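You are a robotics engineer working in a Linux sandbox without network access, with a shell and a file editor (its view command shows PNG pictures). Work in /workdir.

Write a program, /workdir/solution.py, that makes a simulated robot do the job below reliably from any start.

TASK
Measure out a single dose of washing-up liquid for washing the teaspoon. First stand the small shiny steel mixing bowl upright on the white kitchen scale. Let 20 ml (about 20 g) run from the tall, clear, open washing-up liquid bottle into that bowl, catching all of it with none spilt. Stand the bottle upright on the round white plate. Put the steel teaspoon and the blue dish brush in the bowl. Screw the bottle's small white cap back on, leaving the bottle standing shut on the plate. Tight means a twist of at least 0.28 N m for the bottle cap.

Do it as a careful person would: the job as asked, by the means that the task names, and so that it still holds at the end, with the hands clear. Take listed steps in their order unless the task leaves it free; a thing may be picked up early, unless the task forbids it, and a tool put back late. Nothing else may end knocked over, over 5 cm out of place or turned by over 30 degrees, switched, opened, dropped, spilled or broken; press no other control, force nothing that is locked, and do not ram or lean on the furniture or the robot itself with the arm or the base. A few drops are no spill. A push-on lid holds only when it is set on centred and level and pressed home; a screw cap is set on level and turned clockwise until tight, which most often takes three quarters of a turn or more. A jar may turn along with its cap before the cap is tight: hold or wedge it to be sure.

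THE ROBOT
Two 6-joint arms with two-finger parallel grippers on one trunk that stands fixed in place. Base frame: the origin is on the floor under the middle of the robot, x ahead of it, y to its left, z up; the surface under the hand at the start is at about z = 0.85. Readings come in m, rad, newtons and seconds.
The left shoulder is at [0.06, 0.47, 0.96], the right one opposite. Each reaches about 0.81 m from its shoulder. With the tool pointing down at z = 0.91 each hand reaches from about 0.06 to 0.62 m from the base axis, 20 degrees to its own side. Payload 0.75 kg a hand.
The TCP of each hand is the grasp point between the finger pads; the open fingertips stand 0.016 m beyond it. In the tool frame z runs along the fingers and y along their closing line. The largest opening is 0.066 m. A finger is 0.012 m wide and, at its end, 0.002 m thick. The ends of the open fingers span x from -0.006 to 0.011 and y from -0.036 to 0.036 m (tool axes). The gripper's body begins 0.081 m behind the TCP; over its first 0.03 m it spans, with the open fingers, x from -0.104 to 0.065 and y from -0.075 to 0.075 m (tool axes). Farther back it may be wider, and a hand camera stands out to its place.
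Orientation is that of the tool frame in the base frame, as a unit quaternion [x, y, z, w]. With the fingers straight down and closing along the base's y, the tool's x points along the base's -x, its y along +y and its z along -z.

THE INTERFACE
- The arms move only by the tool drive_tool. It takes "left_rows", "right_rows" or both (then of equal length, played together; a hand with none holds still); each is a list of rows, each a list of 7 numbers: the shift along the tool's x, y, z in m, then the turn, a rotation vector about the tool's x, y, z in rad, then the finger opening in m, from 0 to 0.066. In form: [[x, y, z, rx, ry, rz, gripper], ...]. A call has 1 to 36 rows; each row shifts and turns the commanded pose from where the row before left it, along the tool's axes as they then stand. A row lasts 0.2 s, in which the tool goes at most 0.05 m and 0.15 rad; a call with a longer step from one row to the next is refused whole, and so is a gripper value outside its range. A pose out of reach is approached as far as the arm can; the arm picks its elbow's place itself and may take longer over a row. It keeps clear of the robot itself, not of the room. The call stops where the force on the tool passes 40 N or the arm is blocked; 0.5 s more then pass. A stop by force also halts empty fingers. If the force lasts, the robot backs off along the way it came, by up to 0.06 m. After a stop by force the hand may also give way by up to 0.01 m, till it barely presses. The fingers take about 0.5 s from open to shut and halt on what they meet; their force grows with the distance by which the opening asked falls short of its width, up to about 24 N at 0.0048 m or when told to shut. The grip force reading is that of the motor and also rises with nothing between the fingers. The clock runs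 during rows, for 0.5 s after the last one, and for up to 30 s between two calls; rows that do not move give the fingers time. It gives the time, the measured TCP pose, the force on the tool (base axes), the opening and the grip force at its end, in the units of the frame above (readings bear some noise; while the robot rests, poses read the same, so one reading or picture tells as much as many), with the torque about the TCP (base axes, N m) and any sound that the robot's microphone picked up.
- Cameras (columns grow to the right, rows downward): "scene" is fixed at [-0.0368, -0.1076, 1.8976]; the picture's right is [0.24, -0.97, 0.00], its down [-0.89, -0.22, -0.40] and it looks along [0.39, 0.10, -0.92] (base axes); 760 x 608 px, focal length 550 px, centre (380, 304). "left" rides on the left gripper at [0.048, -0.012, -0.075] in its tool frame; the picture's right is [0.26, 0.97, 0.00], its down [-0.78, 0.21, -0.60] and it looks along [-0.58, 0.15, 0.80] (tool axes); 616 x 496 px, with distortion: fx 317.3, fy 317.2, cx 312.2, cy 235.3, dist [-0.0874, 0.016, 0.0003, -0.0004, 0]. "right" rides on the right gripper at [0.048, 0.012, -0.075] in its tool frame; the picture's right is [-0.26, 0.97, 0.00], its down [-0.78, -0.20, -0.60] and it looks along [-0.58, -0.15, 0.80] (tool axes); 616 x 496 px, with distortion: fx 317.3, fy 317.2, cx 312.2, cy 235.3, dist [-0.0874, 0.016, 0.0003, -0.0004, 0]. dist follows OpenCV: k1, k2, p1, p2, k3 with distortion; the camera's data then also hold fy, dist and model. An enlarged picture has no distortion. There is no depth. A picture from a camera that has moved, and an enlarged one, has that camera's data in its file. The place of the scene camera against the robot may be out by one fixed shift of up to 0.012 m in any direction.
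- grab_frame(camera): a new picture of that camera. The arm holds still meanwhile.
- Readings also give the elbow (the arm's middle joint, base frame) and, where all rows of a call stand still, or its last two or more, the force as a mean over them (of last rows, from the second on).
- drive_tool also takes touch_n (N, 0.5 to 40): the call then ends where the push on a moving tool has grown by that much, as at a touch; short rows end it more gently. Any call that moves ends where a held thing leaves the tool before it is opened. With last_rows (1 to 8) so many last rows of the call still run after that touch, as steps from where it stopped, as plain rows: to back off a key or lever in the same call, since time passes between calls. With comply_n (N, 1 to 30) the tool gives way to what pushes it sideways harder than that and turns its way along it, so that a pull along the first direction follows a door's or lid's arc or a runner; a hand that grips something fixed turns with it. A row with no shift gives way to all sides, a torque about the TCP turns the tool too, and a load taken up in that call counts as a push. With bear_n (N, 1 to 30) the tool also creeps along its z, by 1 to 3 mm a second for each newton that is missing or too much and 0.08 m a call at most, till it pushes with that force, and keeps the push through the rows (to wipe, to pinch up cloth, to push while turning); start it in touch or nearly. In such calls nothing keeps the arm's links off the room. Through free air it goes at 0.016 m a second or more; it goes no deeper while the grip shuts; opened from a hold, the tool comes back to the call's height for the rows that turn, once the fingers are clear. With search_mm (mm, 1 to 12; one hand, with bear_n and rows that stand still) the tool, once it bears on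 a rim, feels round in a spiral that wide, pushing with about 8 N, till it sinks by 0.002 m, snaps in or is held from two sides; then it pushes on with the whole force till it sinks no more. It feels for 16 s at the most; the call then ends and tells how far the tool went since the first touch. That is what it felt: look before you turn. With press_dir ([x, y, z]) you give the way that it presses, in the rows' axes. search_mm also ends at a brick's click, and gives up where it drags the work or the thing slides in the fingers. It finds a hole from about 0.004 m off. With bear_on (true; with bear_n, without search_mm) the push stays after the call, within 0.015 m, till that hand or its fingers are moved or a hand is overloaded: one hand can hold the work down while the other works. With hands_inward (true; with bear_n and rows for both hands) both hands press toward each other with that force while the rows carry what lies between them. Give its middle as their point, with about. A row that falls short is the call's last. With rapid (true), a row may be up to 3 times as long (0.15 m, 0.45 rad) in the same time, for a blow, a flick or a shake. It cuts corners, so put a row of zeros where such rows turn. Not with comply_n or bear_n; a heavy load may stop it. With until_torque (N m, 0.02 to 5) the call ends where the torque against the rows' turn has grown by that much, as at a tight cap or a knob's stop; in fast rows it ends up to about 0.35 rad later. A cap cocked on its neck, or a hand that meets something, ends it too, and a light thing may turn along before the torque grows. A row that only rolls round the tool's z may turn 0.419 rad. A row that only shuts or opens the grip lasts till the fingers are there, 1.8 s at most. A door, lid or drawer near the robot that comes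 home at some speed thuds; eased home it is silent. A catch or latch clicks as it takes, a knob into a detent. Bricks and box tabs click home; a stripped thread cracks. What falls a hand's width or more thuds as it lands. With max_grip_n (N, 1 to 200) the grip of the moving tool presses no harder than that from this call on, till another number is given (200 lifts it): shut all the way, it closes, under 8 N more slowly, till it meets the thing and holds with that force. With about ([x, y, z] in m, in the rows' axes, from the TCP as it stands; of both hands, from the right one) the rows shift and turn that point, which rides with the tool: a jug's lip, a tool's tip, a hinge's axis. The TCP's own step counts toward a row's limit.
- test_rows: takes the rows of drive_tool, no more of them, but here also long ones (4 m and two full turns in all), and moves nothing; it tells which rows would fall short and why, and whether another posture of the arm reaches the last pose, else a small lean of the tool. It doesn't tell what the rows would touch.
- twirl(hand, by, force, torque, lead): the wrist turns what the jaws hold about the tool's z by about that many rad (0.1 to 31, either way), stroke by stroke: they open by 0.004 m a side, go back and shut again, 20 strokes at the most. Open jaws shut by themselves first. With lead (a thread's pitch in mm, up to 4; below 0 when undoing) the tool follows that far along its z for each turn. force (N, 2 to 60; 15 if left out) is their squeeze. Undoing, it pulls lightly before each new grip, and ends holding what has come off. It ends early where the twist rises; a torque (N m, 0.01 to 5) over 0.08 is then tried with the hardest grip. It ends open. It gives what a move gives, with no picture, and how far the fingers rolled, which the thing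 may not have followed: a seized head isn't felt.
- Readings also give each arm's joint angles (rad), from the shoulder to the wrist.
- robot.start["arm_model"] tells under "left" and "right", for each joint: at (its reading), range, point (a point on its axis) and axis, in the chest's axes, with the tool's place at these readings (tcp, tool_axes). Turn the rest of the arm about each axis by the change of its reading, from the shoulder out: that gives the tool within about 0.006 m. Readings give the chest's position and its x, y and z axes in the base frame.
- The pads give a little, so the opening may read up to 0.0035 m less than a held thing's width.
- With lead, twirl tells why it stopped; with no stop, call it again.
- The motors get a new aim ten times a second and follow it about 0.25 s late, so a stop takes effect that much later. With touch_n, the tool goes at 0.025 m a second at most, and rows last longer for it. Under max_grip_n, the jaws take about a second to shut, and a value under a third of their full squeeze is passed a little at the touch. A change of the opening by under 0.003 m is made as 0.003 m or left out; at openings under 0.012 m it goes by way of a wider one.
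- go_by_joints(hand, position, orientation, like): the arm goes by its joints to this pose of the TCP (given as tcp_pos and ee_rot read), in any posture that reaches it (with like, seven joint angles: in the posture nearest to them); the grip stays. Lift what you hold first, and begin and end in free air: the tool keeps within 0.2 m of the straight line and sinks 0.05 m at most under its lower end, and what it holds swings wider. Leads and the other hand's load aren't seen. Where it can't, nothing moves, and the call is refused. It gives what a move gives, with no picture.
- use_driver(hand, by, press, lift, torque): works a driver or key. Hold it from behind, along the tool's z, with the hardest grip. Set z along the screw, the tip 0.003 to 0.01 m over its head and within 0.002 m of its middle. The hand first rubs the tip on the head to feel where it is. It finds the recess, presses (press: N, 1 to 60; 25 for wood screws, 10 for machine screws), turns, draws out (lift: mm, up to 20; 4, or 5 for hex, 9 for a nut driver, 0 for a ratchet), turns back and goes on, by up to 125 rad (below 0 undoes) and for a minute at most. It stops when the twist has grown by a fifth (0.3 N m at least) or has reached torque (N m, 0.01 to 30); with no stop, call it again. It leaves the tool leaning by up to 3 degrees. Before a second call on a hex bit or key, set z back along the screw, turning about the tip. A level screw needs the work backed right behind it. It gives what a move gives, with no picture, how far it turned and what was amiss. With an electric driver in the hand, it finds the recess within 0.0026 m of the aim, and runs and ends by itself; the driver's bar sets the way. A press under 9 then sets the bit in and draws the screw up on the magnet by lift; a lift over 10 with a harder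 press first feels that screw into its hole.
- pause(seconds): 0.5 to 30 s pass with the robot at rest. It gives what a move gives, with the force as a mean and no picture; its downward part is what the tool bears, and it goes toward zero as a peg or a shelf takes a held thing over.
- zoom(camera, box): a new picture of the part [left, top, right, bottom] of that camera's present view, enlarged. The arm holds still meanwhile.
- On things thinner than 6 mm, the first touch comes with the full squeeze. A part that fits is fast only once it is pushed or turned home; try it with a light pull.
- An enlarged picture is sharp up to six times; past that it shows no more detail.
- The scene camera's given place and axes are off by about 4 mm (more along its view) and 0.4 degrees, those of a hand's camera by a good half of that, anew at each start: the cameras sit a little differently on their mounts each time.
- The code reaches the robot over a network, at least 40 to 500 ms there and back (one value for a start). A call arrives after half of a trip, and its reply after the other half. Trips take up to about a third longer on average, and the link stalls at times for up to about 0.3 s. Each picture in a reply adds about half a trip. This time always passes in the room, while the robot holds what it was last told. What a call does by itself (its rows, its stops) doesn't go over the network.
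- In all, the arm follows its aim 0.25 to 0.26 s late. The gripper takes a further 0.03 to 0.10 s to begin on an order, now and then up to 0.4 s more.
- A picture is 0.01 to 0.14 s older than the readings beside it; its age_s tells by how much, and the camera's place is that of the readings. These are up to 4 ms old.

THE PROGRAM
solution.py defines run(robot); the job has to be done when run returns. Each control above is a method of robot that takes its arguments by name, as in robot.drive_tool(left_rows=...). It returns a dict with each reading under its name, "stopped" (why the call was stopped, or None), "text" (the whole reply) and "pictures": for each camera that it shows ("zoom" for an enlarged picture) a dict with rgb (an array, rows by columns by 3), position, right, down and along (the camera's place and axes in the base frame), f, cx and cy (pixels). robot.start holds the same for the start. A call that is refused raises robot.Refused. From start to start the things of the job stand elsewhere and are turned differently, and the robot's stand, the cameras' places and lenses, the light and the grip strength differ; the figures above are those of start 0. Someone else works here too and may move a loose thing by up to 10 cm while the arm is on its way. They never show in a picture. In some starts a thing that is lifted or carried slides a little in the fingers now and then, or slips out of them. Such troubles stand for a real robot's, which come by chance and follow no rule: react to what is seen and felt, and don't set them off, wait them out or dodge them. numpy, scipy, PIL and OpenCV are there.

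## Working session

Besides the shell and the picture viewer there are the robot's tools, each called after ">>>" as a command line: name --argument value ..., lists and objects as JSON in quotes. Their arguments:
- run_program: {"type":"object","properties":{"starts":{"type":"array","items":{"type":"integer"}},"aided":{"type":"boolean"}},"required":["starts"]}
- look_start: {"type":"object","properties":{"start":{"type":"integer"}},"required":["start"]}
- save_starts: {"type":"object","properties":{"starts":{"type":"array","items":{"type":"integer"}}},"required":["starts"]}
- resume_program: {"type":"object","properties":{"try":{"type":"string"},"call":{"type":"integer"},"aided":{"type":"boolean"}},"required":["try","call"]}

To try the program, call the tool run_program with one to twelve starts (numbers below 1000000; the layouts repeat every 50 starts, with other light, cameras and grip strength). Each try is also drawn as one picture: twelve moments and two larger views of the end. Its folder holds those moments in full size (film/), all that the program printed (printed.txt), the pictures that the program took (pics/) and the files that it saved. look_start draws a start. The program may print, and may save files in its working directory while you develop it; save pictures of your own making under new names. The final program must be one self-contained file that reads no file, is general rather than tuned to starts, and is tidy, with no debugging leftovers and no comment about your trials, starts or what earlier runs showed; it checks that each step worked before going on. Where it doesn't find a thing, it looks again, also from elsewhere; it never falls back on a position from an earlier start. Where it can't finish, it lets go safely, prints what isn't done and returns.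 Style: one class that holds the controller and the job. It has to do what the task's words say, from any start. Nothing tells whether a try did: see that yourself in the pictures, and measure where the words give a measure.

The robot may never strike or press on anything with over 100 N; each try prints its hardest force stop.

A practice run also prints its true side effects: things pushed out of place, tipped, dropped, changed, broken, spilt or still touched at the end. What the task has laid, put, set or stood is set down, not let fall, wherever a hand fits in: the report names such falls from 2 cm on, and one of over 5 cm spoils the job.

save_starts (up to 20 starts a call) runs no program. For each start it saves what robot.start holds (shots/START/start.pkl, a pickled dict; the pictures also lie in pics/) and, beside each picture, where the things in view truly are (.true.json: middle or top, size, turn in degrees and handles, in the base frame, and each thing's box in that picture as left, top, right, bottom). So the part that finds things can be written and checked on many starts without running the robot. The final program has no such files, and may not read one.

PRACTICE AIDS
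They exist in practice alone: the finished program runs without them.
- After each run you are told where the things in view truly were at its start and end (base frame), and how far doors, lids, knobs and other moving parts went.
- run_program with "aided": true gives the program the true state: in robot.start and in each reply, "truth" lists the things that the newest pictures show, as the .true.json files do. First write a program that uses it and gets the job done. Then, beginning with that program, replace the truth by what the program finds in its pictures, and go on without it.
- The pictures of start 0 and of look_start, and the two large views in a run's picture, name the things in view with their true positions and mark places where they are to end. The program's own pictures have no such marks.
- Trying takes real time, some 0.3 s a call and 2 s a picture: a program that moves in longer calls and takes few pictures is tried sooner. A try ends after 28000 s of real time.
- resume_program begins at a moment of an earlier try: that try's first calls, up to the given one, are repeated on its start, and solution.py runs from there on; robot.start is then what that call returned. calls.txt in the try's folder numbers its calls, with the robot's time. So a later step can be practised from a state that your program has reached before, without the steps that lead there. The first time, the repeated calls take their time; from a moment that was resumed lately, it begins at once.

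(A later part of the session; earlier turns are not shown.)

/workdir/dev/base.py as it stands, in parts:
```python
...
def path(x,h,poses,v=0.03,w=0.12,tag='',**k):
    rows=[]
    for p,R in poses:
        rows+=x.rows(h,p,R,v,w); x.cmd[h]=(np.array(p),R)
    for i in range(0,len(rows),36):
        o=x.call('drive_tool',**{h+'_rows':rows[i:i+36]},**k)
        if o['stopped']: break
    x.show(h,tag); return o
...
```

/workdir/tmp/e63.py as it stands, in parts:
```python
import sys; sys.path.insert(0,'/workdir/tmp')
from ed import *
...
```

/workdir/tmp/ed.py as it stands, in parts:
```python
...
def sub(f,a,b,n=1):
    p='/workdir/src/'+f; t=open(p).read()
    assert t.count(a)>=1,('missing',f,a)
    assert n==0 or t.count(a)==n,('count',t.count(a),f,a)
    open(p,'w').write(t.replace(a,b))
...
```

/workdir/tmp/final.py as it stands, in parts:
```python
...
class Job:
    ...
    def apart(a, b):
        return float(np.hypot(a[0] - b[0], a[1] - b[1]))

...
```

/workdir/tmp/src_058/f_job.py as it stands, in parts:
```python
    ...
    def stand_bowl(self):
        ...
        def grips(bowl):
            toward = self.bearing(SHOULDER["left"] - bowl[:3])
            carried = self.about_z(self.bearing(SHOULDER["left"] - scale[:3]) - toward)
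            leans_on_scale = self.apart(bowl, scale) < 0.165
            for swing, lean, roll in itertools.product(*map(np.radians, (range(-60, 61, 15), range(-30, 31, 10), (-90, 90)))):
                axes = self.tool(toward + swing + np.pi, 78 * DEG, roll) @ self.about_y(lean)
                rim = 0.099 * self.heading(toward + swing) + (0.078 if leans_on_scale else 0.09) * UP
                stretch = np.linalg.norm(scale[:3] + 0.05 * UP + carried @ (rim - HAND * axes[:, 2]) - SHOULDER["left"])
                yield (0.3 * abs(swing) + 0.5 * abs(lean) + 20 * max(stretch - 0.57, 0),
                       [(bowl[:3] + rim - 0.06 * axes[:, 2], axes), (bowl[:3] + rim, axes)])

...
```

```bash
cd /workdir; cat src/b_motion.py src/z_run.py; sed -n '/def stand_bowl/,/def approach_bowl/p' src/f_job.py
```

```text
    # ------------------------------------------------------------------ geometry

    @staticmethod
    def turn(vector):
        return Rotation.from_rotvec(vector).as_matrix()

    @staticmethod
    def turn_vector(matrix):
        return Rotation.from_matrix(matrix).as_rotvec()

    @staticmethod
    def about_y(angle):
        c, s = np.cos(angle), np.sin(angle)
        return np.array([[c, 0, s], [0, 1, 0], [-s, 0, c]])

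    @staticmethod
    def about_z(angle):
        c, s = np.cos(angle), np.sin(angle)
        return np.array([[c, -s, 0], [s, c, 0], [0, 0, 1]])

    @staticmethod
    def heading(angle):
        return np.array([np.cos(angle), np.sin(angle), 0.0])

    @staticmethod
    def bearing(vector):
        return np.arctan2(vector[1], vector[0])

    @staticmethod
    def wrap(angle, period=2 * np.pi):
        return (angle + period / 2) % period - period / 2

    @staticmethod
    def at_height(point, z):
        return np.array([point[0], point[1], z])

    @staticmethod
    def apart(a, b):
        return float(np.hypot(a[0] - b[0], a[1] - b[1]))

    def tool(self, azimuth, pitch, roll=0.0):
        """Tool axes with the fingers along the azimuth, pitched down; without roll the camera is underneath."""
        return self.about_z(azimuth) @ self.about_y(np.pi / 2 + pitch) @ self.about_z(roll)

    # ------------------------------------------------------------------ the arm's model

    def links(self, hand, q):
        """Elbow, wrist, TCP and tool axes at the joint angles q."""
        q = q * SIGN[hand]
        swing = self.about_z(q[0])
        elbow = SHOULDER[hand] + UPPER_ARM * swing @ self.about_y(q[1] + UPPER_BEND)[:, 2]
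        axes = swing @ self.about_y(q[1] + q[2])
        wrist = elbow + FOREARM * axes[:, 2]
        axes = axes @ self.about_z(q[3]) @ self.about_y(q[4]) @ self.about_z(q[5])
        return elbow, wrist, wrist + HAND * axes[:, 2], axes

    def forward(self, hand, q):
        return self.links(hand, q)[2:]

    def postures(self, hand, point, axes, margin=0.03):
        """The joint angles, at most two sets, that bring the tool to a pose."""
        wrist = point - HAND * axes[:, 2] - SHOULDER[hand]
        far = np.linalg.norm(wrist)
        if not 0.1 < far < UPPER_ARM + FOREARM - 0.0005:
            return []
        swing, slant = self.bearing(wrist), np.arccos(wrist[2] / far)
        upper = slant - np.arccos((UPPER_ARM ** 2 + far ** 2 - FOREARM ** 2) / (2 * UPPER_ARM * far)) - UPPER_BEND
        fore = slant + np.arccos((FOREARM ** 2 + far ** 2 - UPPER_ARM ** 2) / (2 * FOREARM * far))
        rest = (self.about_z(swing) @ self.about_y(fore)).T @ axes
        first, bend = np.arctan2(rest[1, 2], rest[0, 2]), np.arccos(np.clip(rest[2, 2], -1, 1))
        last = np.arctan2(rest[2, 1], -rest[2, 0])
        wrists = ((first, bend, last), (self.wrap(first + np.pi), -bend, self.wrap(last + np.pi)))
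        both = [np.array([swing, upper, fore - upper, *angles]) * SIGN[hand] for angles in wrists]
        return [q for q in both if self.slack(hand, q) > margin]

    def slack(self, hand, q):
        """How far the nearest joint is from the end of its range."""
        read = q - self.zeros(hand)
        return min((read - LOWEST).min(), (HIGHEST - read).min())

    def zeros(self, hand, errors=None):
        """What has to be added to the joint readings to give the true angles."""
        first = 6 + 12 * HANDS.index(hand)
        return (self.errors if errors is None else errors)[first:first + 6]

    def read_joints(self, hand):
        return np.array(self.reading[hand + "_joint angles"], float)[[0, 1, 3, 4, 5, 6]]

    def joints(self, hand):
        return self.read_joints(hand) + self.zeros(hand)

    def pose(self, hand):
        """Where the tool truly is."""
        point, axes = self.forward(hand, self.joints(hand))
        return point + self.reading[hand + "_tcp_pos"] - self.forward(hand, self.read_joints(hand))[0], axes

    def gap(self, hand):
        return self.reading[hand + "_finger_gap"]

    def holds(self, hand):
        return self.held[hand][0] if hand in self.held else None

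    def play(self, hand, q):
        """How far each joint stays off its command when it was last moved upward (row 0) or downward (row 1)."""
        elbow, wrist, point, _ = self.links(hand, q)
        outward = self.heading(q[0] * SIGN[hand][0])
        torque = outward @ (8.1 * elbow + 9.2 * wrist + 3.1 * point - 20.4 * SHOULDER[hand])
        usual = [[-2, 1.6 * torque - 6.5, -3, -3.6, -5, -4], [3, 4.2 * torque + 15, 14, 3.9, 5, 4]]
        return np.array(usual) / 1000 + self.trim[hand]

    # ------------------------------------------------------------------ paths

    def trace(self, hand, poses, q=None, step=0.02, turn=0.1):
        """Joint angles, one set a row, along straight lines through the poses; None if the arm can't follow."""
        q = self.joints(hand) if q is None else q
        start, path = self.forward(hand, q), []
        for point, axes in poses:
            twist = self.turn_vector(start[1].T @ axes)
            count = int(max(np.linalg.norm(point - start[0]) / step, np.linalg.norm(twist) / turn)) + 1
            for share in np.arange(1, count + 1) / count:
                choices = self.postures(hand, start[0] + share * (point - start[0]), start[1] @ self.turn(share * twist), 0.01)
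                if not choices:
                    return None
                nearest = min(choices, key=lambda choice: np.abs(choice - q).max())
                if np.abs(nearest - q).max() > 0.9:
                    return None
                path += self.sweep(q, nearest, 0.2)
                q = nearest
            start = point, axes
        return path

    @staticmethod
    def sweep(start, end, step=0.1):
        """Joint angles, one set a row, along a straight line in joint space."""
        count = int(np.abs((end - start) / step).max()) + 1
        return [start + (end - start) * (k + 1) / count for k in range(count)]

    def gripper(self, hand):
        """Balls (x, y, z, radius) in the tool frame that fill what is held, the fingertips and the rest of the hand."""
        half = max(self.grip[hand], 0.01) / 2
        fingers = [[0.002, side * (half + out), z, radius] for out, z, radius in
                   ((0.002, 0.01, 0.007), (0.008, -0.02, 0.012), (0.016, -0.05, 0.018)) for side in (-1, 1)]
        return np.vstack([self.load[hand], fingers, HOUSING])

    def body(self, hand, q):
        """Balls that fill the gripper and the forearm at the joint angles q."""
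        elbow, wrist, point, axes = self.links(hand, q)
        balls = self.gripper(hand)
        balls[:, :3] = point + balls[:, :3] @ axes.T
        return np.vstack([balls, np.c_[np.linspace(wrist, elbow, 6), np.full(6, 0.04)]])

    def clearances(self, hand, path, touch=()):
        """At each posture of a path, the room between the arm and the counter, the things and the other arm.

        The fingertips and what they hold may touch the things named."""
        balls = np.array([self.body(hand, q) for q in path])
        x, y, z, radius = np.moveaxis(balls, -1, 0)
        rooms = {"counter": z - COUNTER, "ceiling": HEADROOM - z}
        for name, posts in self.obstacles.items():
            a, b, across, top = np.transpose(posts)[:, :, None, None]
            rooms[name] = np.sqrt((np.sqrt((x - a) ** 2 + (y - b) ** 2) - across).clip(0) ** 2 + (z - top).clip(0) ** 2).min(0)
        other = HANDS[1 - HANDS.index(hand)]
        for k, ball in enumerate(self.body(other, self.joints(other))):
            rooms[k] = np.linalg.norm(balls[..., :3] - ball[:3], axis=2) - ball[3] - 0.02
        for name in set(touch) & set(rooms):
            rooms[name][:, :2 + len(self.load[hand])] = np.inf
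        return (np.min(list(rooms.values()), axis=0) - radius).min(1)

    def clearance(self, hand, path, touch=()):
        return self.clearances(hand, path, touch).min()

    def spills(self, hand, path):
        """Whether a path tips the open bottle too far."""
        return self.holds(hand) == "bottle" and any(self.forward(hand, q)[1][2] @ self.held[hand][2][:, 2] < 0.85 for q in path)

    def choose(self, hand, options, touch=(), suits=None, from_here=False):
        """The best of the options (cost, poses) that the arm can follow: the posture to begin in, and the poses."""
        here, best = self.joints(hand), (np.inf, None, None)
        for cost, poses in sorted(options, key=lambda option: option[0]):
            if cost >= best[0]:
                break
            for q in [here] if from_here else self.postures(hand, *poses[0]):
                path = self.trace(hand, poses, q, 0.03, 0.2) if suits is None or suits(q) else None
                if path is None:
                    continue
                room = self.clearance(hand, path, touch)
                slack, elbow = min(self.slack(hand, step) for step in path), min(step[2] for step in path)
                total = (cost + 60 * max(0.018 - room, 0) + 4 * max(0.15 - slack, 0) + 3 * max(0.85 - elbow, 0)
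                         + (0.15 if hand in self.held else 0.03) * np.abs(q - here).max())
                if room > 0.002 and elbow > 0.4 and total < best[0]:
                    best = total, q, poses
        if best[1] is None:
            raise RuntimeError(f"the {hand} arm has no way to do it")
        return best[1:]

    def can(self, hand, options, *more):
        """Whether the arm can follow one of the options."""
        try:
            return bool(self.choose(hand, options, *more))
        except RuntimeError:
            return False

    def waypoints(self, hand, start, goal, count):
        """Postures that a way between two postures might go through: withdrawn, raised and scattered ones."""
        nodes, chance = [], np.random.default_rng(count)
        for q in (start, goal):
            point, axes = self.forward(hand, q)
            inward = -self.heading(self.bearing(point - SHOULDER[hand]))
            for shift in (0.05 * UP, 0.1 * UP + 0.05 * inward, -0.05 * axes[:, 2], 0.03 * UP - 0.1 * axes[:, 2],
                          0.06 * UP + 0.14 * inward):
                nodes += (self.trace(hand, [(point + shift, axes)], q, 0.05) or [])[-1:]
        for share in chance.uniform(-0.2, 1.2, count).clip(0, 1):
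            bend = chance.uniform([-0.7, -0.8, -0.9, -0.3, -0.5, 0], [0.7, 0.15, 0.5, 0.3, 0.5, 0])
            q = start + share * (goal - start) + chance.uniform(0.2, (count / 90) ** 0.4) * bend
            if self.holds(hand) == "bottle":
                axes = self.tool(q[0] * SIGN[hand][0] + chance.normal(0, 0.7), 0)
                nodes += self.postures(hand, self.links(hand, q)[1] + HAND * axes[:, 2], axes)
            else:
                nodes.append(q)
        return nodes

    def route(self, hand, goal, count=90):
        """The shortest free path to a posture through a net of waypoints."""
        start = self.joints(hand)
        nodes = np.array([start, goal, *self.waypoints(hand, start, goal, count)])
        room = np.array([min(self.clearance(hand, [q]), 0.035) * (self.slack(hand, q) > 0) for q in nodes])
        room[2:][(room[2:] < max(min(0.03, *room[:2]), 0.003)) | (nodes[2:, 2] < min(0.85, *nodes[:2, 2]) - 0.1)] = -np.inf
        pace = np.array([0.06, 0.06, 0.07, 0.13, 0.12, 0.14]) * (0.7 if len(self.load[hand]) else 1)
        changes = np.abs(nodes[:, None] - nodes)
        cost = 3 + np.linalg.norm(changes / pace, axis=2)
        cost[np.isinf(room)] = cost[:, np.isinf(room)] = 0
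        wrist_straightens = np.outer(nodes[:, 4], nodes[:, 4]) < 0.1 * changes[..., 4] + 0.01
        cost[wrist_straightens & (changes[..., 3] > 1.2 * changes[..., 4] + 0.05)] = 0
        free = {}
        for _ in range(5 * count):
            before = dijkstra(cost, indices=0, return_predecessors=True)[1]
            if before[1] < 0:
                break
            way = [1]
            while way[0]:
                way.insert(0, before[way[0]])
            for a, b in zip(way, way[1:]):
                if (a, b) not in free:
                    path = self.sweep(nodes[a], nodes[b], pace)
                    ends = np.minimum(room[a] + 0.003 * np.arange(len(path)), room[b] + 0.003 * np.arange(len(path))[::-1])
                    if self.spills(hand, path) or (self.clearances(hand, path) < np.minimum(ends - 0.004, 0.03)).any():
                        cost[a, b] = cost[b, a] = 0
                        break
                    free[a, b] = path
            else:
                return [q for edge in zip(way, way[1:]) for q in free[edge]]
        if count > 300:
            raise RuntimeError(f"the {hand} arm has no free way")
        return self.route(hand, goal, 2 * count)

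    # ------------------------------------------------------------------ moving

    def ask(self, control, **arguments):
        reply = getattr(self.robot, control)(**arguments)
        self.reading.update(reply)
        return reply

    def send(self, hand, rows, **options):
        """Play rows with one hand. Gives the reason if they were stopped, which leaves the commanded pose unknown."""
        stopped = self.ask("drive_tool", **{hand + "_rows": rows}, **options)["stopped"]
        self.in_step[hand] &= not stopped
        return stopped

    def rows(self, hand, start, end):
        """The rows that take the commanded pose from one set of joint angles to another."""
        (point, axes), (to_point, to_axes) = self.forward(hand, start), self.forward(hand, end)
        shift, twist = axes.T @ (to_point - point), self.turn_vector(axes.T @ to_axes)
        if np.linalg.norm(shift) < 0.049 and np.linalg.norm(twist) < 0.148:
            return [[*map(float, shift), *map(float, twist), float(self.grip[hand])]]
        return self.rows(hand, start, (start + end) / 2) + self.rows(hand, (start + end) / 2, end)

    def drive(self, hand, path, free=True, caution=1.0, after=None):
        """Follow a path of true joint angles, commanding past each joint's play. In free air, learn that play."""
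        if not self.in_step[hand]:
            self.fall_in_step(hand)
        last = self.read_joints(hand) if after is None else after - self.zeros(hand)
        begin, behind, rows = last, last - self.command[hand], []
        moved = np.zeros(6)
        for q in path:
            aim = q - self.zeros(hand)
            change, play = aim - last, self.play(hand, q)
            behind = behind + (np.where(change > 0, *play) - behind) * caution * (1 - np.exp(-np.abs(change) / 0.002))
            moved = np.where(change * moved >= 0, moved + change, change)
            command = np.clip(aim - behind, LOWEST + 0.002, HIGHEST - 0.002)
            rows += self.rows(hand, self.command[hand], command)
            self.command[hand], last = command, aim
        for first in range(0, len(rows), 36):
            stopped = self.send(hand, rows[first:first + 36])
            if stopped:
                return stopped
        if free:
            now = self.read_joints(hand)
            miss = now - self.command[hand] - np.where(moved > 0, *self.play(hand, path[-1]))
            for joint in np.nonzero((np.abs(moved) > 0.003) & (np.abs(now - begin) > 0.002))[0]:
                self.trim[hand][int(moved[joint] < 0), joint] += 0.6 * np.clip(miss[joint], -0.02, 0.02)
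        return None

    def fall_in_step(self, hand):
        """Make the commanded pose known again: command one outright that leaves the arm where it is."""
        read = self.read_joints(hand)
        command = np.clip(read - self.play(hand, read).mean(0), LOWEST + 0.01, HIGHEST - 0.01)
        point, axes = self.forward(hand, command)
        self.ask("go_by_joints", hand=hand, position=point.tolist(), like=np.insert(command, 2, 0).tolist(),
                 orientation=Rotation.from_matrix(axes).as_quat().tolist())
        self.command[hand], self.in_step[hand] = command, True

    def settle(self, hand, point, axes, within=0.0015):
        """Take out what is left of the tool's error, sparing the sticky shoulder where the other joints can do it."""
        def error(pose):
            return np.r_[point - pose[0], 0.12 * self.turn_vector(axes @ pose[1].T)]

        for _ in range(8):
            off = error(self.pose(hand))
            if np.linalg.norm(off[:3]) < within and np.linalg.norm(off[3:]) < 1.3 * within:
                return
            q = self.joints(hand)
            here = error(self.forward(hand, q))
            slopes = np.array([here - error(self.forward(hand, q + 1e-4 * joint)) for joint in np.eye(6)]).T / 1e-4
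            effort = np.array([0.02, 0.03, 0.03, 0.02, 0.02, 0.02])
            change = np.linalg.solve(slopes.T @ slopes + np.diag(effort ** 2), slopes.T @ off)
            if abs(change[1]) < 0.005:
                effort[1] = 10
                change = np.linalg.solve(slopes.T @ slopes + np.diag(effort ** 2), slopes.T @ off)
            if self.drive(hand, [q + change], caution=0.85):
                return

    def line(self, hand, poses, step):
        path = self.trace(hand, poses, step=step)
        if path is None:
            raise RuntimeError(f"the {hand} arm can't follow its line")
        return path

    def follow(self, hand, path, free=True, after=None):
        """Drive along a path, and tell whether that went in one go.

        A nearly straight arm reads its joints' friction as a great force, so there it goes on after a stop by force."""
        for stops in range(6):
            stopped = self.drive(hand, path, free, after=after)
            if not stopped:
                return stops == 0
            q = self.joints(hand)
            if "force" not in stopped or q[2] > 0.95:
                break
            nearest = np.abs(path - q).max(1).argmin()
            path, after = self.sweep(q, path[nearest], 0.02) + path[nearest + 1:], None
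        raise RuntimeError(f"the {hand} arm was {stopped}")

    def move(self, hand, *poses, step=0.012, within=None, free=True):
        """Take the tool along straight lines through the poses."""
        self.follow(hand, self.line(hand, poses, step), free)
        if within:
            self.settle(hand, *poses[-1], within)

    def lower(self, hand, point, axes, above, below, within=0.003):
        """Let the tool down in steps, from above a point to below it, until something bears it. Tells whether something does."""
        self.move(hand, (point + above * UP, axes), within=within)
        path, heights = [self.joints(hand)] + self.line(hand, [(point - below * UP, axes)], 0.003), []
        for last, q in zip(path, path[1:]):
            if not self.follow(hand, [q], False, last):
                heights = []
            heights.append(self.pose(hand)[0][2])
            lag = heights[-1] - self.forward(hand, q)[0][2]
            if len(heights) > 2 and heights[-3] - heights[-1] < 0.0018 and lag > 0.0035:
                return True
        return False

    def roll(self, hand, angle, **options):
        """Turn the tool about its fingers from wherever it is commanded to be."""
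        count = int(abs(angle) / 0.1) + 1
        self.in_step[hand] = False
        self.send(hand, [[0, 0, 0, 0, 0, angle / count, self.grip[hand]]] * count, **options)

    def travel(self, hand, goal):
        """Take the arm to a posture through free air."""
        self.follow(hand, self.route(hand, goal))
        if np.abs(self.joints(hand) - goal)[3:].max() > 0.3:
            self.in_step[hand] = False
            self.follow(hand, self.route(hand, goal))

    def fingers(self, hand, opening):
        """Open or shut the fingers. A stop by force halts them, so after one they are told again."""
        self.grip[hand] = float(np.clip(opening, 0, OPEN))
        rows = [[0, 0, 0, 0, 0, 0, self.grip[hand]]] * 2
        if self.send(hand, rows):
            self.send(hand, rows)

    def park(self, hand):
        """Hold the hand beside its shoulder, out of the scene camera's way."""
        point = np.array([0.2, 0.63 * SIDE[hand], 1.16])
        goal = self.postures(hand, point, self.tool(0.85 * SIDE[hand], 90 * DEG))[0]
        if np.abs(self.joints(hand) - goal).max() > 0.15:
            self.travel(hand, goal)


def run(robot):
    Job(robot).do()
    def stand_bowl(self):
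        """Take the bowl by its wall, deep enough that it can't swing, and stand it on the scale, unless it stands there."""
        def grips(bowl):
            toward = self.bearing(SHOULDER["left"] - bowl[:3])
            carried = self.about_z(self.bearing(SHOULDER["left"] - scale[:3]) - toward)
            across, height = (0.0955, 0.064) if self.apart(bowl, scale) < 0.165 else (0.0966, 0.074)  # So near, it leans on it.
            for swing, lean, roll in itertools.product(*map(np.radians, (range(-60, 61, 15), range(-30, 31, 10), (-90, 90)))):
                axes = self.tool(toward + swing + np.pi, 76.5 * DEG, roll) @ self.about_y(lean)
                wall = across * self.heading(toward + swing) + height * UP
                stretch = np.linalg.norm(scale[:3] + 0.06 * UP + carried @ (wall - HAND * axes[:, 2]) - SHOULDER["left"])
                yield (0.3 * abs(swing) + 0.5 * abs(lean) + 20 * max(stretch - 0.57, 0),
                       [(bowl[:3] + wall - 0.076 * axes[:, 2], axes), (bowl[:3] + wall, axes)])

        def settings():
            for aside, yaw in itertools.product((0, 0.008, 0.016), np.arange(-60, 61, 10) * DEG):
                point, axes = self.holding_at("left", self.spot(scale, [0, aside, PAN_HEIGHT]), self.found["bowl"][3] + yaw)
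                yield 25 * aside + 0.2 * abs(yaw), [(point + 0.045 * UP, axes), (point, axes)]

        if self.bowl_on_scale():
            return
        scale = self.find("scale")
        self.move("left", *self.approach_open("left", "bowl", grips, 0.05), within=0.002)
        self.lift("left", "bowl", 0.065)
        over, (point, axes) = self.choose("left", settings(), ["scale"], from_here=True)[1]
        self.move("left", over, step=0.015)
        self.check_grip("left", "bowl")
        self.lower("left", point, axes, 0.022, 0.001)
        self.let_go("left", 0.035, -0.076 * axes[:, 2], -0.06 * axes[:, 2])
        self.park("left")
        if not self.bowl_on_scale():
            raise RuntimeError("the bowl isn't on the scale")

    def approach_bowl(self, hand, plans, touch=()):
```

```bash
cd /workdir; cat > tmp/e64.py <<'E'
import sys; sys.path.insert(0,'/workdir/tmp')
from ed import *
sub('f_job.py','''            across, height = (0.0955, 0.064) if self.apart(bowl, scale) < 0.165 else (0.0966, 0.074)  # So near, it leans on it.
''','''            leans_on_scale = self.apart(bowl, scale) < 0.165
            across, height = (0.0955, 0.064) if leans_on_scale else (0.0966, 0.074)
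''')
E
./py tmp/e64.py; ./mk.sh; cp solution.py tmp/final.py; ./py tmp/lint.py; rm -rf tmp/src_066; cp -r src tmp/src_066; cp solution.py tmp/solution_066.py; grep -n "open(\|pickle\|truth\|print(\|^class \|^def \|^import\|^from" solution.py; grep -n -i "start [0-9]\|trial\|earlier\|debug" solution.py
```

```text
1741 solution.py
130 71 0 1741
2:import contextlib
3:import itertools
5:import cv2
6:import numpy as np
7:from scipy.optimize import least_squares
8:from scipy.sparse.csgraph import dijkstra
9:from scipy.spatial.transform import Rotation
129:class Job:
1129:    def approach_open(self, hand, name, grips, opening=OPEN, suits=None):
1248:        self.move("left", *self.approach_open("left", "bowl", grips, 0.05), within=0.002)
1289:        *way_down, (point, axes) = self.approach_open("right", "plate", pushes)
1310:        _, (point, axes) = self.approach_open("right", "plate", grips)
1362:        poses = self.approach_open("right", "cap", lambda cap: self.cap_grips(cap, (90, 80, 70, 60, 50)))
1396:        ready, first, last, clear = self.approach_open("right", "bottle", grips, suits=self.wrist_up)
1542:        ready, (point, axes) = self.approach_open("left", name, lambda place: self.handle_grips(name, place, **limits), wide)
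1647:        self.move("right", *self.approach_open("right", "cap", self.cap_grips), within=0.001)
1729:            print(f"Nothing is done: {mishap}.")
1737:                print(f"Not done: {words}, as {mishap}.")
1740:def run(robot):
```

>>> run_program --starts '[40,41,42,43,44,45,46,47,48,49]'

```text
start 40: the program ran to its end; ended at 786 s after 444 calls; force stops 0; side effects: none; picture: runs/066_start40/film.png
truly, at the start (base frame, m): steel mixing bowl middle [0.51, 0.28, 0.9], turned -90.0 degrees; kitchen scale pan top [0.568, 0.07, 0.868], turned -90.0 degrees; washing-up liquid bottle middle [0.448, -0.062, 0.997], turned -173.0 degrees; side plate middle [0.398, -0.405, 0.86], turned 116.0 degrees; teaspoon middle [0.409, 0.088, 0.857], turned -88.0 degrees; dish brush middle [0.342, 0.242, 0.87], turned -87.0 degrees; wire brush middle [0.595, 0.419, 0.87], turned -86.0 degrees; faceted glass middle [0.62, -0.61, 0.895], turned -90.0 degrees
truly, at the end (base frame, m): steel mixing bowl middle [0.566, 0.065, 0.918], turned -93.0 degrees; washing-up liquid bottle middle [0.397, -0.403, 1.003], turned -68.0 degrees; side plate middle [0.398, -0.402, 0.86], turned 114.0 degrees; teaspoon middle [0.584, 0.054, 0.899], turned 174.0 degrees; dish brush middle [0.615, 0.047, 0.954], turned 170.0 degrees; bottle cap middle [0.397, -0.403, 1.152], turned -177.0 degrees
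truly, parts that move: kitchen scale tare button slides from 0 (shut) to 2 (open) mm: -0 at the start, -0 to -0 on the way, -0 at the end; left hot plate heat dial turns from 210 (shut) to 0 (open) degrees: 210 at the start, 210 to 210 on the way, 210 at the end; right hot plate heat dial turns from 210 (shut) to 0 (open) degrees: 210 at the start, 210 to 210 on the way, 210 at the end; timer dial turns from 0 (shut) to 355 (open) degrees: 0 at the start, 0 to 0 on the way, 0 at the end

start 41: the program ran to its end; ended at 830 s after 461 calls; force stops 0; side effects: none; picture: runs/066_start41/film.png
truly, at the start (base frame, m): steel mixing bowl middle [0.51, 0.33, 0.9], turned -90.0 degrees; kitchen scale pan top [0.568, 0.12, 0.868], turned -90.0 degrees; washing-up liquid bottle middle [0.59, -0.033, 0.997], turned -95.0 degrees; side plate middle [0.392, -0.308, 0.86], turned -34.0 degrees; teaspoon middle [0.365, 0.088, 0.857], turned 125.0 degrees; dish brush middle [0.331, 0.339, 0.87], turned 106.0 degrees; wire brush middle [0.595, 0.469, 0.87], turned -86.0 degrees; faceted glass middle [0.62, -0.56, 0.895], turned -90.0 degrees
truly, at the end (base frame, m): steel mixing bowl middle [0.564, 0.131, 0.918], turned -89.0 degrees; kitchen scale pan top [0.568, 0.12, 0.868], turned -90.0 degrees; washing-up liquid bottle middle [0.394, -0.309, 1.003], turned 115.0 degrees; side plate middle [0.391, -0.308, 0.86], turned -24.0 degrees; teaspoon middle [0.583, 0.126, 0.899], turned -178.0 degrees; dish brush middle [0.592, 0.089, 0.952], turned 118.0 degrees; bottle cap middle [0.394, -0.309, 1.152], turned 143.0 degrees
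truly, parts that move: kitchen scale tare button slides from 0 (shut) to 2 (open) mm: -0 at the start, -0 to -0 on the way, -0 at the end; left hot plate heat dial turns from 210 (shut) to 0 (open) degrees: 210 at the start, 210 to 210 on the way, 210 at the end; right hot plate heat dial turns from 210 (shut) to 0 (open) degrees: 210 at the start, 210 to 210 on the way, 210 at the end; timer dial turns from 0 (shut) to 355 (open) degrees: 0 at the start, 0 to 0 on the way, 0 at the end

start 42: the program ran to its end; ended at 648 s after 430 calls; force stops 1, the hardest at 40 N; side effects: none; picture: runs/066_start42/film.png
truly, at the start (base frame, m): steel mixing bowl middle [0.51, 0.28, 0.9], turned -90.0 degrees; kitchen scale pan top [0.568, 0.07, 0.868], turned -90.0 degrees; washing-up liquid bottle middle [0.442, -0.097, 0.997], turned -110.0 degrees; side plate middle [0.413, -0.301, 0.86], turned 72.0 degrees; teaspoon middle [0.329, 0.052, 0.857], turned 67.0 degrees; dish brush middle [0.346, 0.299, 0.87], turned -80.0 degrees; wire brush middle [0.595, 0.419, 0.87], turned -86.0 degrees; faceted glass middle [0.62, -0.61, 0.895], turned -90.0 degrees
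truly, at the end (base frame, m): steel mixing bowl middle [0.559, 0.066, 0.918], turned -94.0 degrees; washing-up liquid bottle middle [0.412, -0.298, 1.003], turned 115.0 degrees; side plate middle [0.413, -0.297, 0.86], turned 69.0 degrees; teaspoon middle [0.578, 0.058, 0.899], turned 141.0 degrees; dish brush middle [0.608, 0.048, 0.952], turned 171.0 degrees; bottle cap middle [0.412, -0.298, 1.152], turned 175.0 degrees
truly, parts that move: kitchen scale tare button slides from 0 (shut) to 2 (open) mm: -0 at the start, -0 to -0 on the way, -0 at the end; left hot plate heat dial turns from 210 (shut) to 0 (open) degrees: 210 at the start, 210 to 210 on the way, 210 at the end; right hot plate heat dial turns from 210 (shut) to 0 (open) degrees: 210 at the start, 210 to 210 on the way, 210 at the end; timer dial turns from 0 (shut) to 355 (open) degrees: 0 at the start, 0 to 0 on the way, 0 at the end

start 43: the program ran to its end; ended at 600 s after 434 calls; force stops 1, the hardest at 40 N; side effects: none; picture: runs/066_start43/film.png
truly, at the start (base frame, m): steel mixing bowl middle [0.46, 0.33, 0.9], turned -90.0 degrees; kitchen scale pan top [0.518, 0.12, 0.868], turned -90.0 degrees; washing-up liquid bottle middle [0.533, -0.026, 0.997], turned -26.0 degrees; side plate middle [0.339, -0.221, 0.86], turned 108.0 degrees; teaspoon middle [0.3, 0.03, 0.857], turned -14.0 degrees; dish brush middle [0.286, 0.211, 0.87], turned -101.0 degrees; wire brush middle [0.545, 0.469, 0.87], turned -86.0 degrees; faceted glass middle [0.57, -0.56, 0.895], turned -90.0 degrees; faceted glass middle [0.58, -0.68, 0.895], turned -90.0 degrees
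truly, at the end (base frame, m): steel mixing bowl middle [0.514, 0.126, 0.918], turned -87.0 degrees; washing-up liquid bottle middle [0.338, -0.22, 1.003], turned 109.0 degrees; side plate middle [0.339, -0.221, 0.86], turned 108.0 degrees; teaspoon middle [0.516, 0.113, 0.9], turned 71.0 degrees; dish brush middle [0.549, 0.162, 0.952], turned -141.0 degrees; bottle cap middle [0.338, -0.22, 1.152], turned 176.0 degrees
truly, parts that move: kitchen scale tare button slides from 0 (shut) to 2 (open) mm: -0 at the start, -0 to -0 on the way, -0 at the end; left hot plate heat dial turns from 210 (shut) to 0 (open) degrees: 210 at the start, 210 to 210 on the way, 210 at the end; right hot plate heat dial turns from 210 (shut) to 0 (open) degrees: 210 at the start, 210 to 210 on the way, 210 at the end; timer dial turns from 0 (shut) to 355 (open) degrees: 0 at the start, 0 to 0 on the way, 0 at the end

start 44: the program ran to its end; ended at 555 s after 406 calls; force stops 0; side effects: none; picture: runs/066_start44/film.png
truly, at the start (base frame, m): steel mixing bowl middle [0.51, 0.33, 0.9], turned -90.0 degrees; kitchen scale pan top [0.568, 0.12, 0.868], turned -90.0 degrees; washing-up liquid bottle middle [0.416, -0.036, 0.997], turned -167.0 degrees; side plate middle [0.388, -0.251, 0.86], turned -153.0 degrees; teaspoon middle [0.325, 0.018, 0.857], turned 75.0 degrees; dish brush middle [0.35, 0.28, 0.87], turned -90.0 degrees; wire brush middle [0.595, 0.469, 0.87], turned -86.0 degrees; faceted glass middle [0.62, -0.56, 0.895], turned -90.0 degrees
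truly, at the end (base frame, m): steel mixing bowl middle [0.56, 0.123, 0.918], turned -89.0 degrees; kitchen scale pan top [0.568, 0.12, 0.868], turned -90.0 degrees; washing-up liquid bottle middle [0.378, -0.257, 1.003], turned -68.0 degrees; side plate middle [0.388, -0.251, 0.86], turned -153.0 degrees; teaspoon middle [0.554, 0.105, 0.898], turned 72.0 degrees; dish brush middle [0.611, 0.129, 0.952], turned -177.0 degrees; bottle cap middle [0.378, -0.257, 1.152], turned 156.0 degrees
truly, parts that move: kitchen scale tare button slides from 0 (shut) to 2 (open) mm: -0 at the start, -0 to -0 on the way, -0 at the end; left hot plate heat dial turns from 210 (shut) to 0 (open) degrees: 210 at the start, 210 to 210 on the way, 210 at the end; right hot plate heat dial turns from 210 (shut) to 0 (open) degrees: 210 at the start, 210 to 210 on the way, 210 at the end; timer dial turns from 0 (shut) to 355 (open) degrees: 0 at the start, 0 to 0 on the way, 0 at the end; spray bottle trigger turns from 0 (shut) to 20 (open) degrees: -0 at the start, -0 to -0 on the way, -0 at the end

start 45: the program ran to its end; ended at 796 s after 442 calls; force stops 1, the hardest at 40 N; side effects: none; picture: runs/066_start45/film.png
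truly, at the start (base frame, m): steel mixing bowl middle [0.56, 0.28, 0.9], turned -90.0 degrees; kitchen scale pan top [0.618, 0.07, 0.868], turned -90.0 degrees; washing-up liquid bottle middle [0.56, -0.077, 0.997], turned -152.0 degrees; side plate middle [0.447, -0.296, 0.86], turned 6.0 degrees; teaspoon middle [0.394, -0.086, 0.857], turned -5.0 degrees; dish brush middle [0.382, 0.124, 0.87], turned 99.0 degrees
truly, at the end (base frame, m): steel mixing bowl middle [0.598, 0.075, 0.918], turned -93.0 degrees; kitchen scale pan top [0.618, 0.07, 0.868], turned -90.0 degrees; washing-up liquid bottle middle [0.445, -0.295, 1.003], turned -60.0 degrees; side plate middle [0.448, -0.295, 0.86], turned -2.0 degrees; teaspoon middle [0.58, 0.064, 0.899], turned 53.0 degrees; dish brush middle [0.645, 0.063, 0.955], turned 157.0 degrees; bottle cap middle [0.445, -0.295, 1.152], turned 175.0 degrees
truly, parts that move: kitchen scale tare button slides from 0 (shut) to 2 (open) mm: -0 at the start, -0 to -0 on the way, -0 at the end; right hot plate heat dial turns from 210 (shut) to 0 (open) degrees: 210 at the start, 210 to 210 on the way, 210 at the end; left hot plate heat dial turns from 210 (shut) to 0 (open) degrees: 210 at the start, 210 to 210 on the way, 210 at the end; timer dial turns from 0 (shut) to 355 (open) degrees: 0 at the start, 0 to 0 on the way, 0 at the end

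start 46: the program ran to its end; ended at 747 s after 414 calls; force stops 1, the hardest at 40 N; side effects: none; picture: runs/066_start46/film.png
truly, at the start (base frame, m): steel mixing bowl middle [0.51, 0.28, 0.9], turned -90.0 degrees; kitchen scale pan top [0.568, 0.07, 0.868], turned -90.0 degrees; washing-up liquid bottle middle [0.467, -0.081, 0.997], turned -120.0 degrees; side plate middle [0.374, -0.295, 0.86], turned 8.0 degrees; teaspoon middle [0.365, -0.068, 0.857], turned 61.0 degrees; dish brush middle [0.351, 0.257, 0.87], turned -98.0 degrees; wire brush middle [0.595, 0.419, 0.87], turned -86.0 degrees; faceted glass middle [0.62, -0.61, 0.895], turned -90.0 degrees
truly, at the end (base frame, m): steel mixing bowl middle [0.564, 0.065, 0.918], turned -93.0 degrees; washing-up liquid bottle middle [0.371, -0.302, 1.003], turned -74.0 degrees; side plate middle [0.372, -0.293, 0.86], turned 8.0 degrees; teaspoon middle [0.577, 0.049, 0.899], turned 153.0 degrees; dish brush middle [0.612, 0.048, 0.954], turned 171.0 degrees; bottle cap middle [0.371, -0.302, 1.152], turned 178.0 degrees
truly, parts that move: kitchen scale tare button slides from 0 (shut) to 2 (open) mm: -0 at the start, -0 to -0 on the way, -0 at the end; left hot plate heat dial turns from 210 (shut) to 0 (open) degrees: 210 at the start, 210 to 210 on the way, 210 at the end; right hot plate heat dial turns from 210 (shut) to 0 (open) degrees: 210 at the start, 210 to 210 on the way, 210 at the end; timer dial turns from 0 (shut) to 355 (open) degrees: 0 at the start, 0 to 0 on the way, 0 at the end

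start 47: the program ran to its end; ended at 683 s after 420 calls; force stops 0; side effects: none; picture: runs/066_start47/film.png
truly, at the start (base frame, m): steel mixing bowl middle [0.46, 0.23, 0.9], turned -90.0 degrees; kitchen scale pan top [0.518, 0.02, 0.868], turned -90.0 degrees; washing-up liquid bottle middle [0.411, -0.137, 0.997], turned -175.0 degrees; side plate middle [0.372, -0.397, 0.86], turned 78.0 degrees; teaspoon middle [0.281, -0.051, 0.857], turned -111.0 degrees; dish brush middle [0.266, 0.189, 0.87], turned 89.0 degrees; wire brush middle [0.545, 0.369, 0.87], turned -86.0 degrees; bottle cap middle [0.52, -0.28, 0.872], turned -90.0 degrees; rusty scourer middle [0.58, 0.57, 0.86], turned -90.0 degrees; faceted glass middle [0.57, -0.66, 0.895], turned -90.0 degrees; steel scourer middle [0.57, 0.66, 0.866], turned -90.0 degrees
truly, at the end (base frame, m): steel mixing bowl middle [0.515, 0.017, 0.918], turned -92.0 degrees; kitchen scale pan top [0.518, 0.02, 0.868], turned -90.0 degrees; washing-up liquid bottle middle [0.369, -0.397, 1.003], turned -80.0 degrees; side plate middle [0.372, -0.395, 0.86], turned 74.0 degrees; teaspoon middle [0.517, 0.026, 0.9], turned -58.0 degrees; dish brush middle [0.536, -0.023, 0.962], turned 118.0 degrees; bottle cap middle [0.369, -0.397, 1.152], turned 177.0 degrees
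truly, parts that move: kitchen scale tare button slides from 0 (shut) to 2 (open) mm: -0 at the start, -0 to -0 on the way, -0 at the end; left hot plate heat dial turns from 210 (shut) to 0 (open) degrees: 210 at the start, 210 to 210 on the way, 210 at the end; timer dial turns from 0 (shut) to 355 (open) degrees: 0 at the start, 0 to 0 on the way, 0 at the end; right hot plate heat dial turns from 210 (shut) to 0 (open) degrees: 210 at the start, 210 to 210 on the way, 210 at the end

start 48: the program ran to its end; ended at 761 s after 448 calls; force stops 0; side effects: none; picture: runs/066_start48/film.png
truly, at the start (base frame, m): steel mixing bowl middle [0.46, 0.28, 0.9], turned -90.0 degrees; kitchen scale pan top [0.518, 0.07, 0.868], turned -90.0 degrees; washing-up liquid bottle middle [0.343, -0.073, 0.997], turned 176.0 degrees; side plate middle [0.341, -0.304, 0.86], turned 161.0 degrees; teaspoon middle [0.32, -0.01, 0.857], turned 0.0 degrees; dish brush middle [0.271, 0.25, 0.87], turned -93.0 degrees; wire brush middle [0.545, 0.419, 0.87], turned -86.0 degrees; faceted glass middle [0.57, -0.61, 0.895], turned -90.0 degrees; bottle cap middle [0.52, -0.23, 0.872], turned -90.0 degrees; rusty scourer middle [0.58, 0.62, 0.86], turned -90.0 degrees
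truly, at the end (base frame, m): steel mixing bowl middle [0.519, 0.064, 0.918], turned -98.0 degrees; kitchen scale pan top [0.518, 0.07, 0.868], turned -90.0 degrees; washing-up liquid bottle middle [0.337, -0.295, 1.003], turned -72.0 degrees; side plate middle [0.339, -0.3, 0.86], turned 157.0 degrees; teaspoon middle [0.501, 0.076, 0.901], turned 0.0 degrees; dish brush middle [0.569, 0.079, 0.952], turned -159.0 degrees; bottle cap middle [0.337, -0.295, 1.152], turned 121.0 degrees
truly, parts that move: kitchen scale tare button slides from 0 (shut) to 2 (open) mm: -0 at the start, -0 to -0 on the way, -0 at the end; left hot plate heat dial turns from 210 (shut) to 0 (open) degrees: 210 at the start, 210 to 210 on the way, 210 at the end; timer dial turns from 0 (shut) to 355 (open) degrees: 0 at the start, 0 to 0 on the way, 0 at the end; right hot plate heat dial turns from 210 (shut) to 0 (open) degrees: 210 at the start, 210 to 210 on the way, 210 at the end; spray bottle trigger turns from 0 (shut) to 20 (open) degrees: -0 at the start, -0 to -0 on the way, -0 at the end

start 49: the program ran to its end; ended at 735 s after 427 calls; force stops 0; side effects: none; picture: runs/066_start49/film.png
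truly, at the start (base frame, m): steel mixing bowl middle [0.51, 0.33, 0.9], turned -90.0 degrees; kitchen scale pan top [0.568, 0.12, 0.868], turned -90.0 degrees; washing-up liquid bottle middle [0.459, -0.061, 0.997], turned -37.0 degrees; side plate middle [0.431, -0.287, 0.86], turned 97.0 degrees; teaspoon middle [0.345, -0.014, 0.857], turned 57.0 degrees; dish brush middle [0.323, 0.35, 0.87], turned -91.0 degrees; wire brush middle [0.595, 0.469, 0.87], turned -86.0 degrees; faceted glass middle [0.62, -0.56, 0.895], turned -90.0 degrees
truly, at the end (base frame, m): steel mixing bowl middle [0.566, 0.121, 0.918], turned -92.0 degrees; kitchen scale pan top [0.568, 0.12, 0.868], turned -90.0 degrees; washing-up liquid bottle middle [0.428, -0.292, 1.003], turned 113.0 degrees; side plate middle [0.43, -0.29, 0.86], turned 90.0 degrees; teaspoon middle [0.573, 0.104, 0.898], turned 107.0 degrees; dish brush middle [0.615, 0.136, 0.952], turned -157.0 degrees; bottle cap middle [0.428, -0.292, 1.152], turned 161.0 degrees
truly, parts that move: kitchen scale tare button slides from 0 (shut) to 2 (open) mm: -0 at the start, -0 to -0 on the way, -0 at the end; right hot plate heat dial turns from 210 (shut) to 0 (open) degrees: 210 at the start, 210 to 210 on the way, 210 at the end; left hot plate heat dial turns from 210 (shut) to 0 (open) degrees: 210 at the start, 210 to 210 on the way, 210 at the end; timer dial turns from 0 (shut) to 355 (open) degrees: 0 at the start, 0 to 0 on the way, 0 at the end
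```

```bash
cd /workdir; ls runs | grep 066; ls runs/066_start40; ls runs/066_start40/pics | tail -40; cat tmp/endcrop.py; diff solution.py tmp/solution_066.py && echo same
```

```text
066_start40
066_start41
066_start42
066_start43
066_start44
066_start45
066_start46
066_start47
066_start48
066_start49
calls.txt
film
film.png
pics
printed.txt
solution.py
373_zoom.json
373_zoom.png
375_zoom.json
375_zoom.png
376_zoom.json
376_zoom.png
377_zoom.json
377_zoom.png
378_zoom.json
378_zoom.png
380_zoom.json
380_zoom.png
393_zoom.json
393_zoom.png
396_right.json
396_right.png
408_right.json
408_right.png
411_right.json
411_right.png
412_zoom.json
412_zoom.png
415_right.json
415_right.png
416_zoom.json
416_zoom.png
477_zoom.json
477_zoom.png
478_zoom.json
478_zoom.png
479_zoom.json
479_zoom.png
480_zoom.json
480_zoom.png
481_zoom.json
481_zoom.png
486_right.json
486_right.png
491_zoom.json
491_zoom.png
import sys, glob
from PIL import Image
ims=[]
for d in sys.argv[1:]:
    f=sorted(glob.glob(f"runs/{d}/film/11_*s.png"))[-1]
    im=Image.open(f).convert("RGB")
    w,h=im.size
    ims.append(im.resize((560,448),Image.LANCZOS))
cols=min(3,len(ims)); rows=-(-len(ims)//cols)
m=Image.new("RGB",(560*cols,448*rows))
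for k,im in enumerate(ims): m.paste(im,(560*(k%cols),448*(k//cols)))
m.save("tmp/m.png")
same
```

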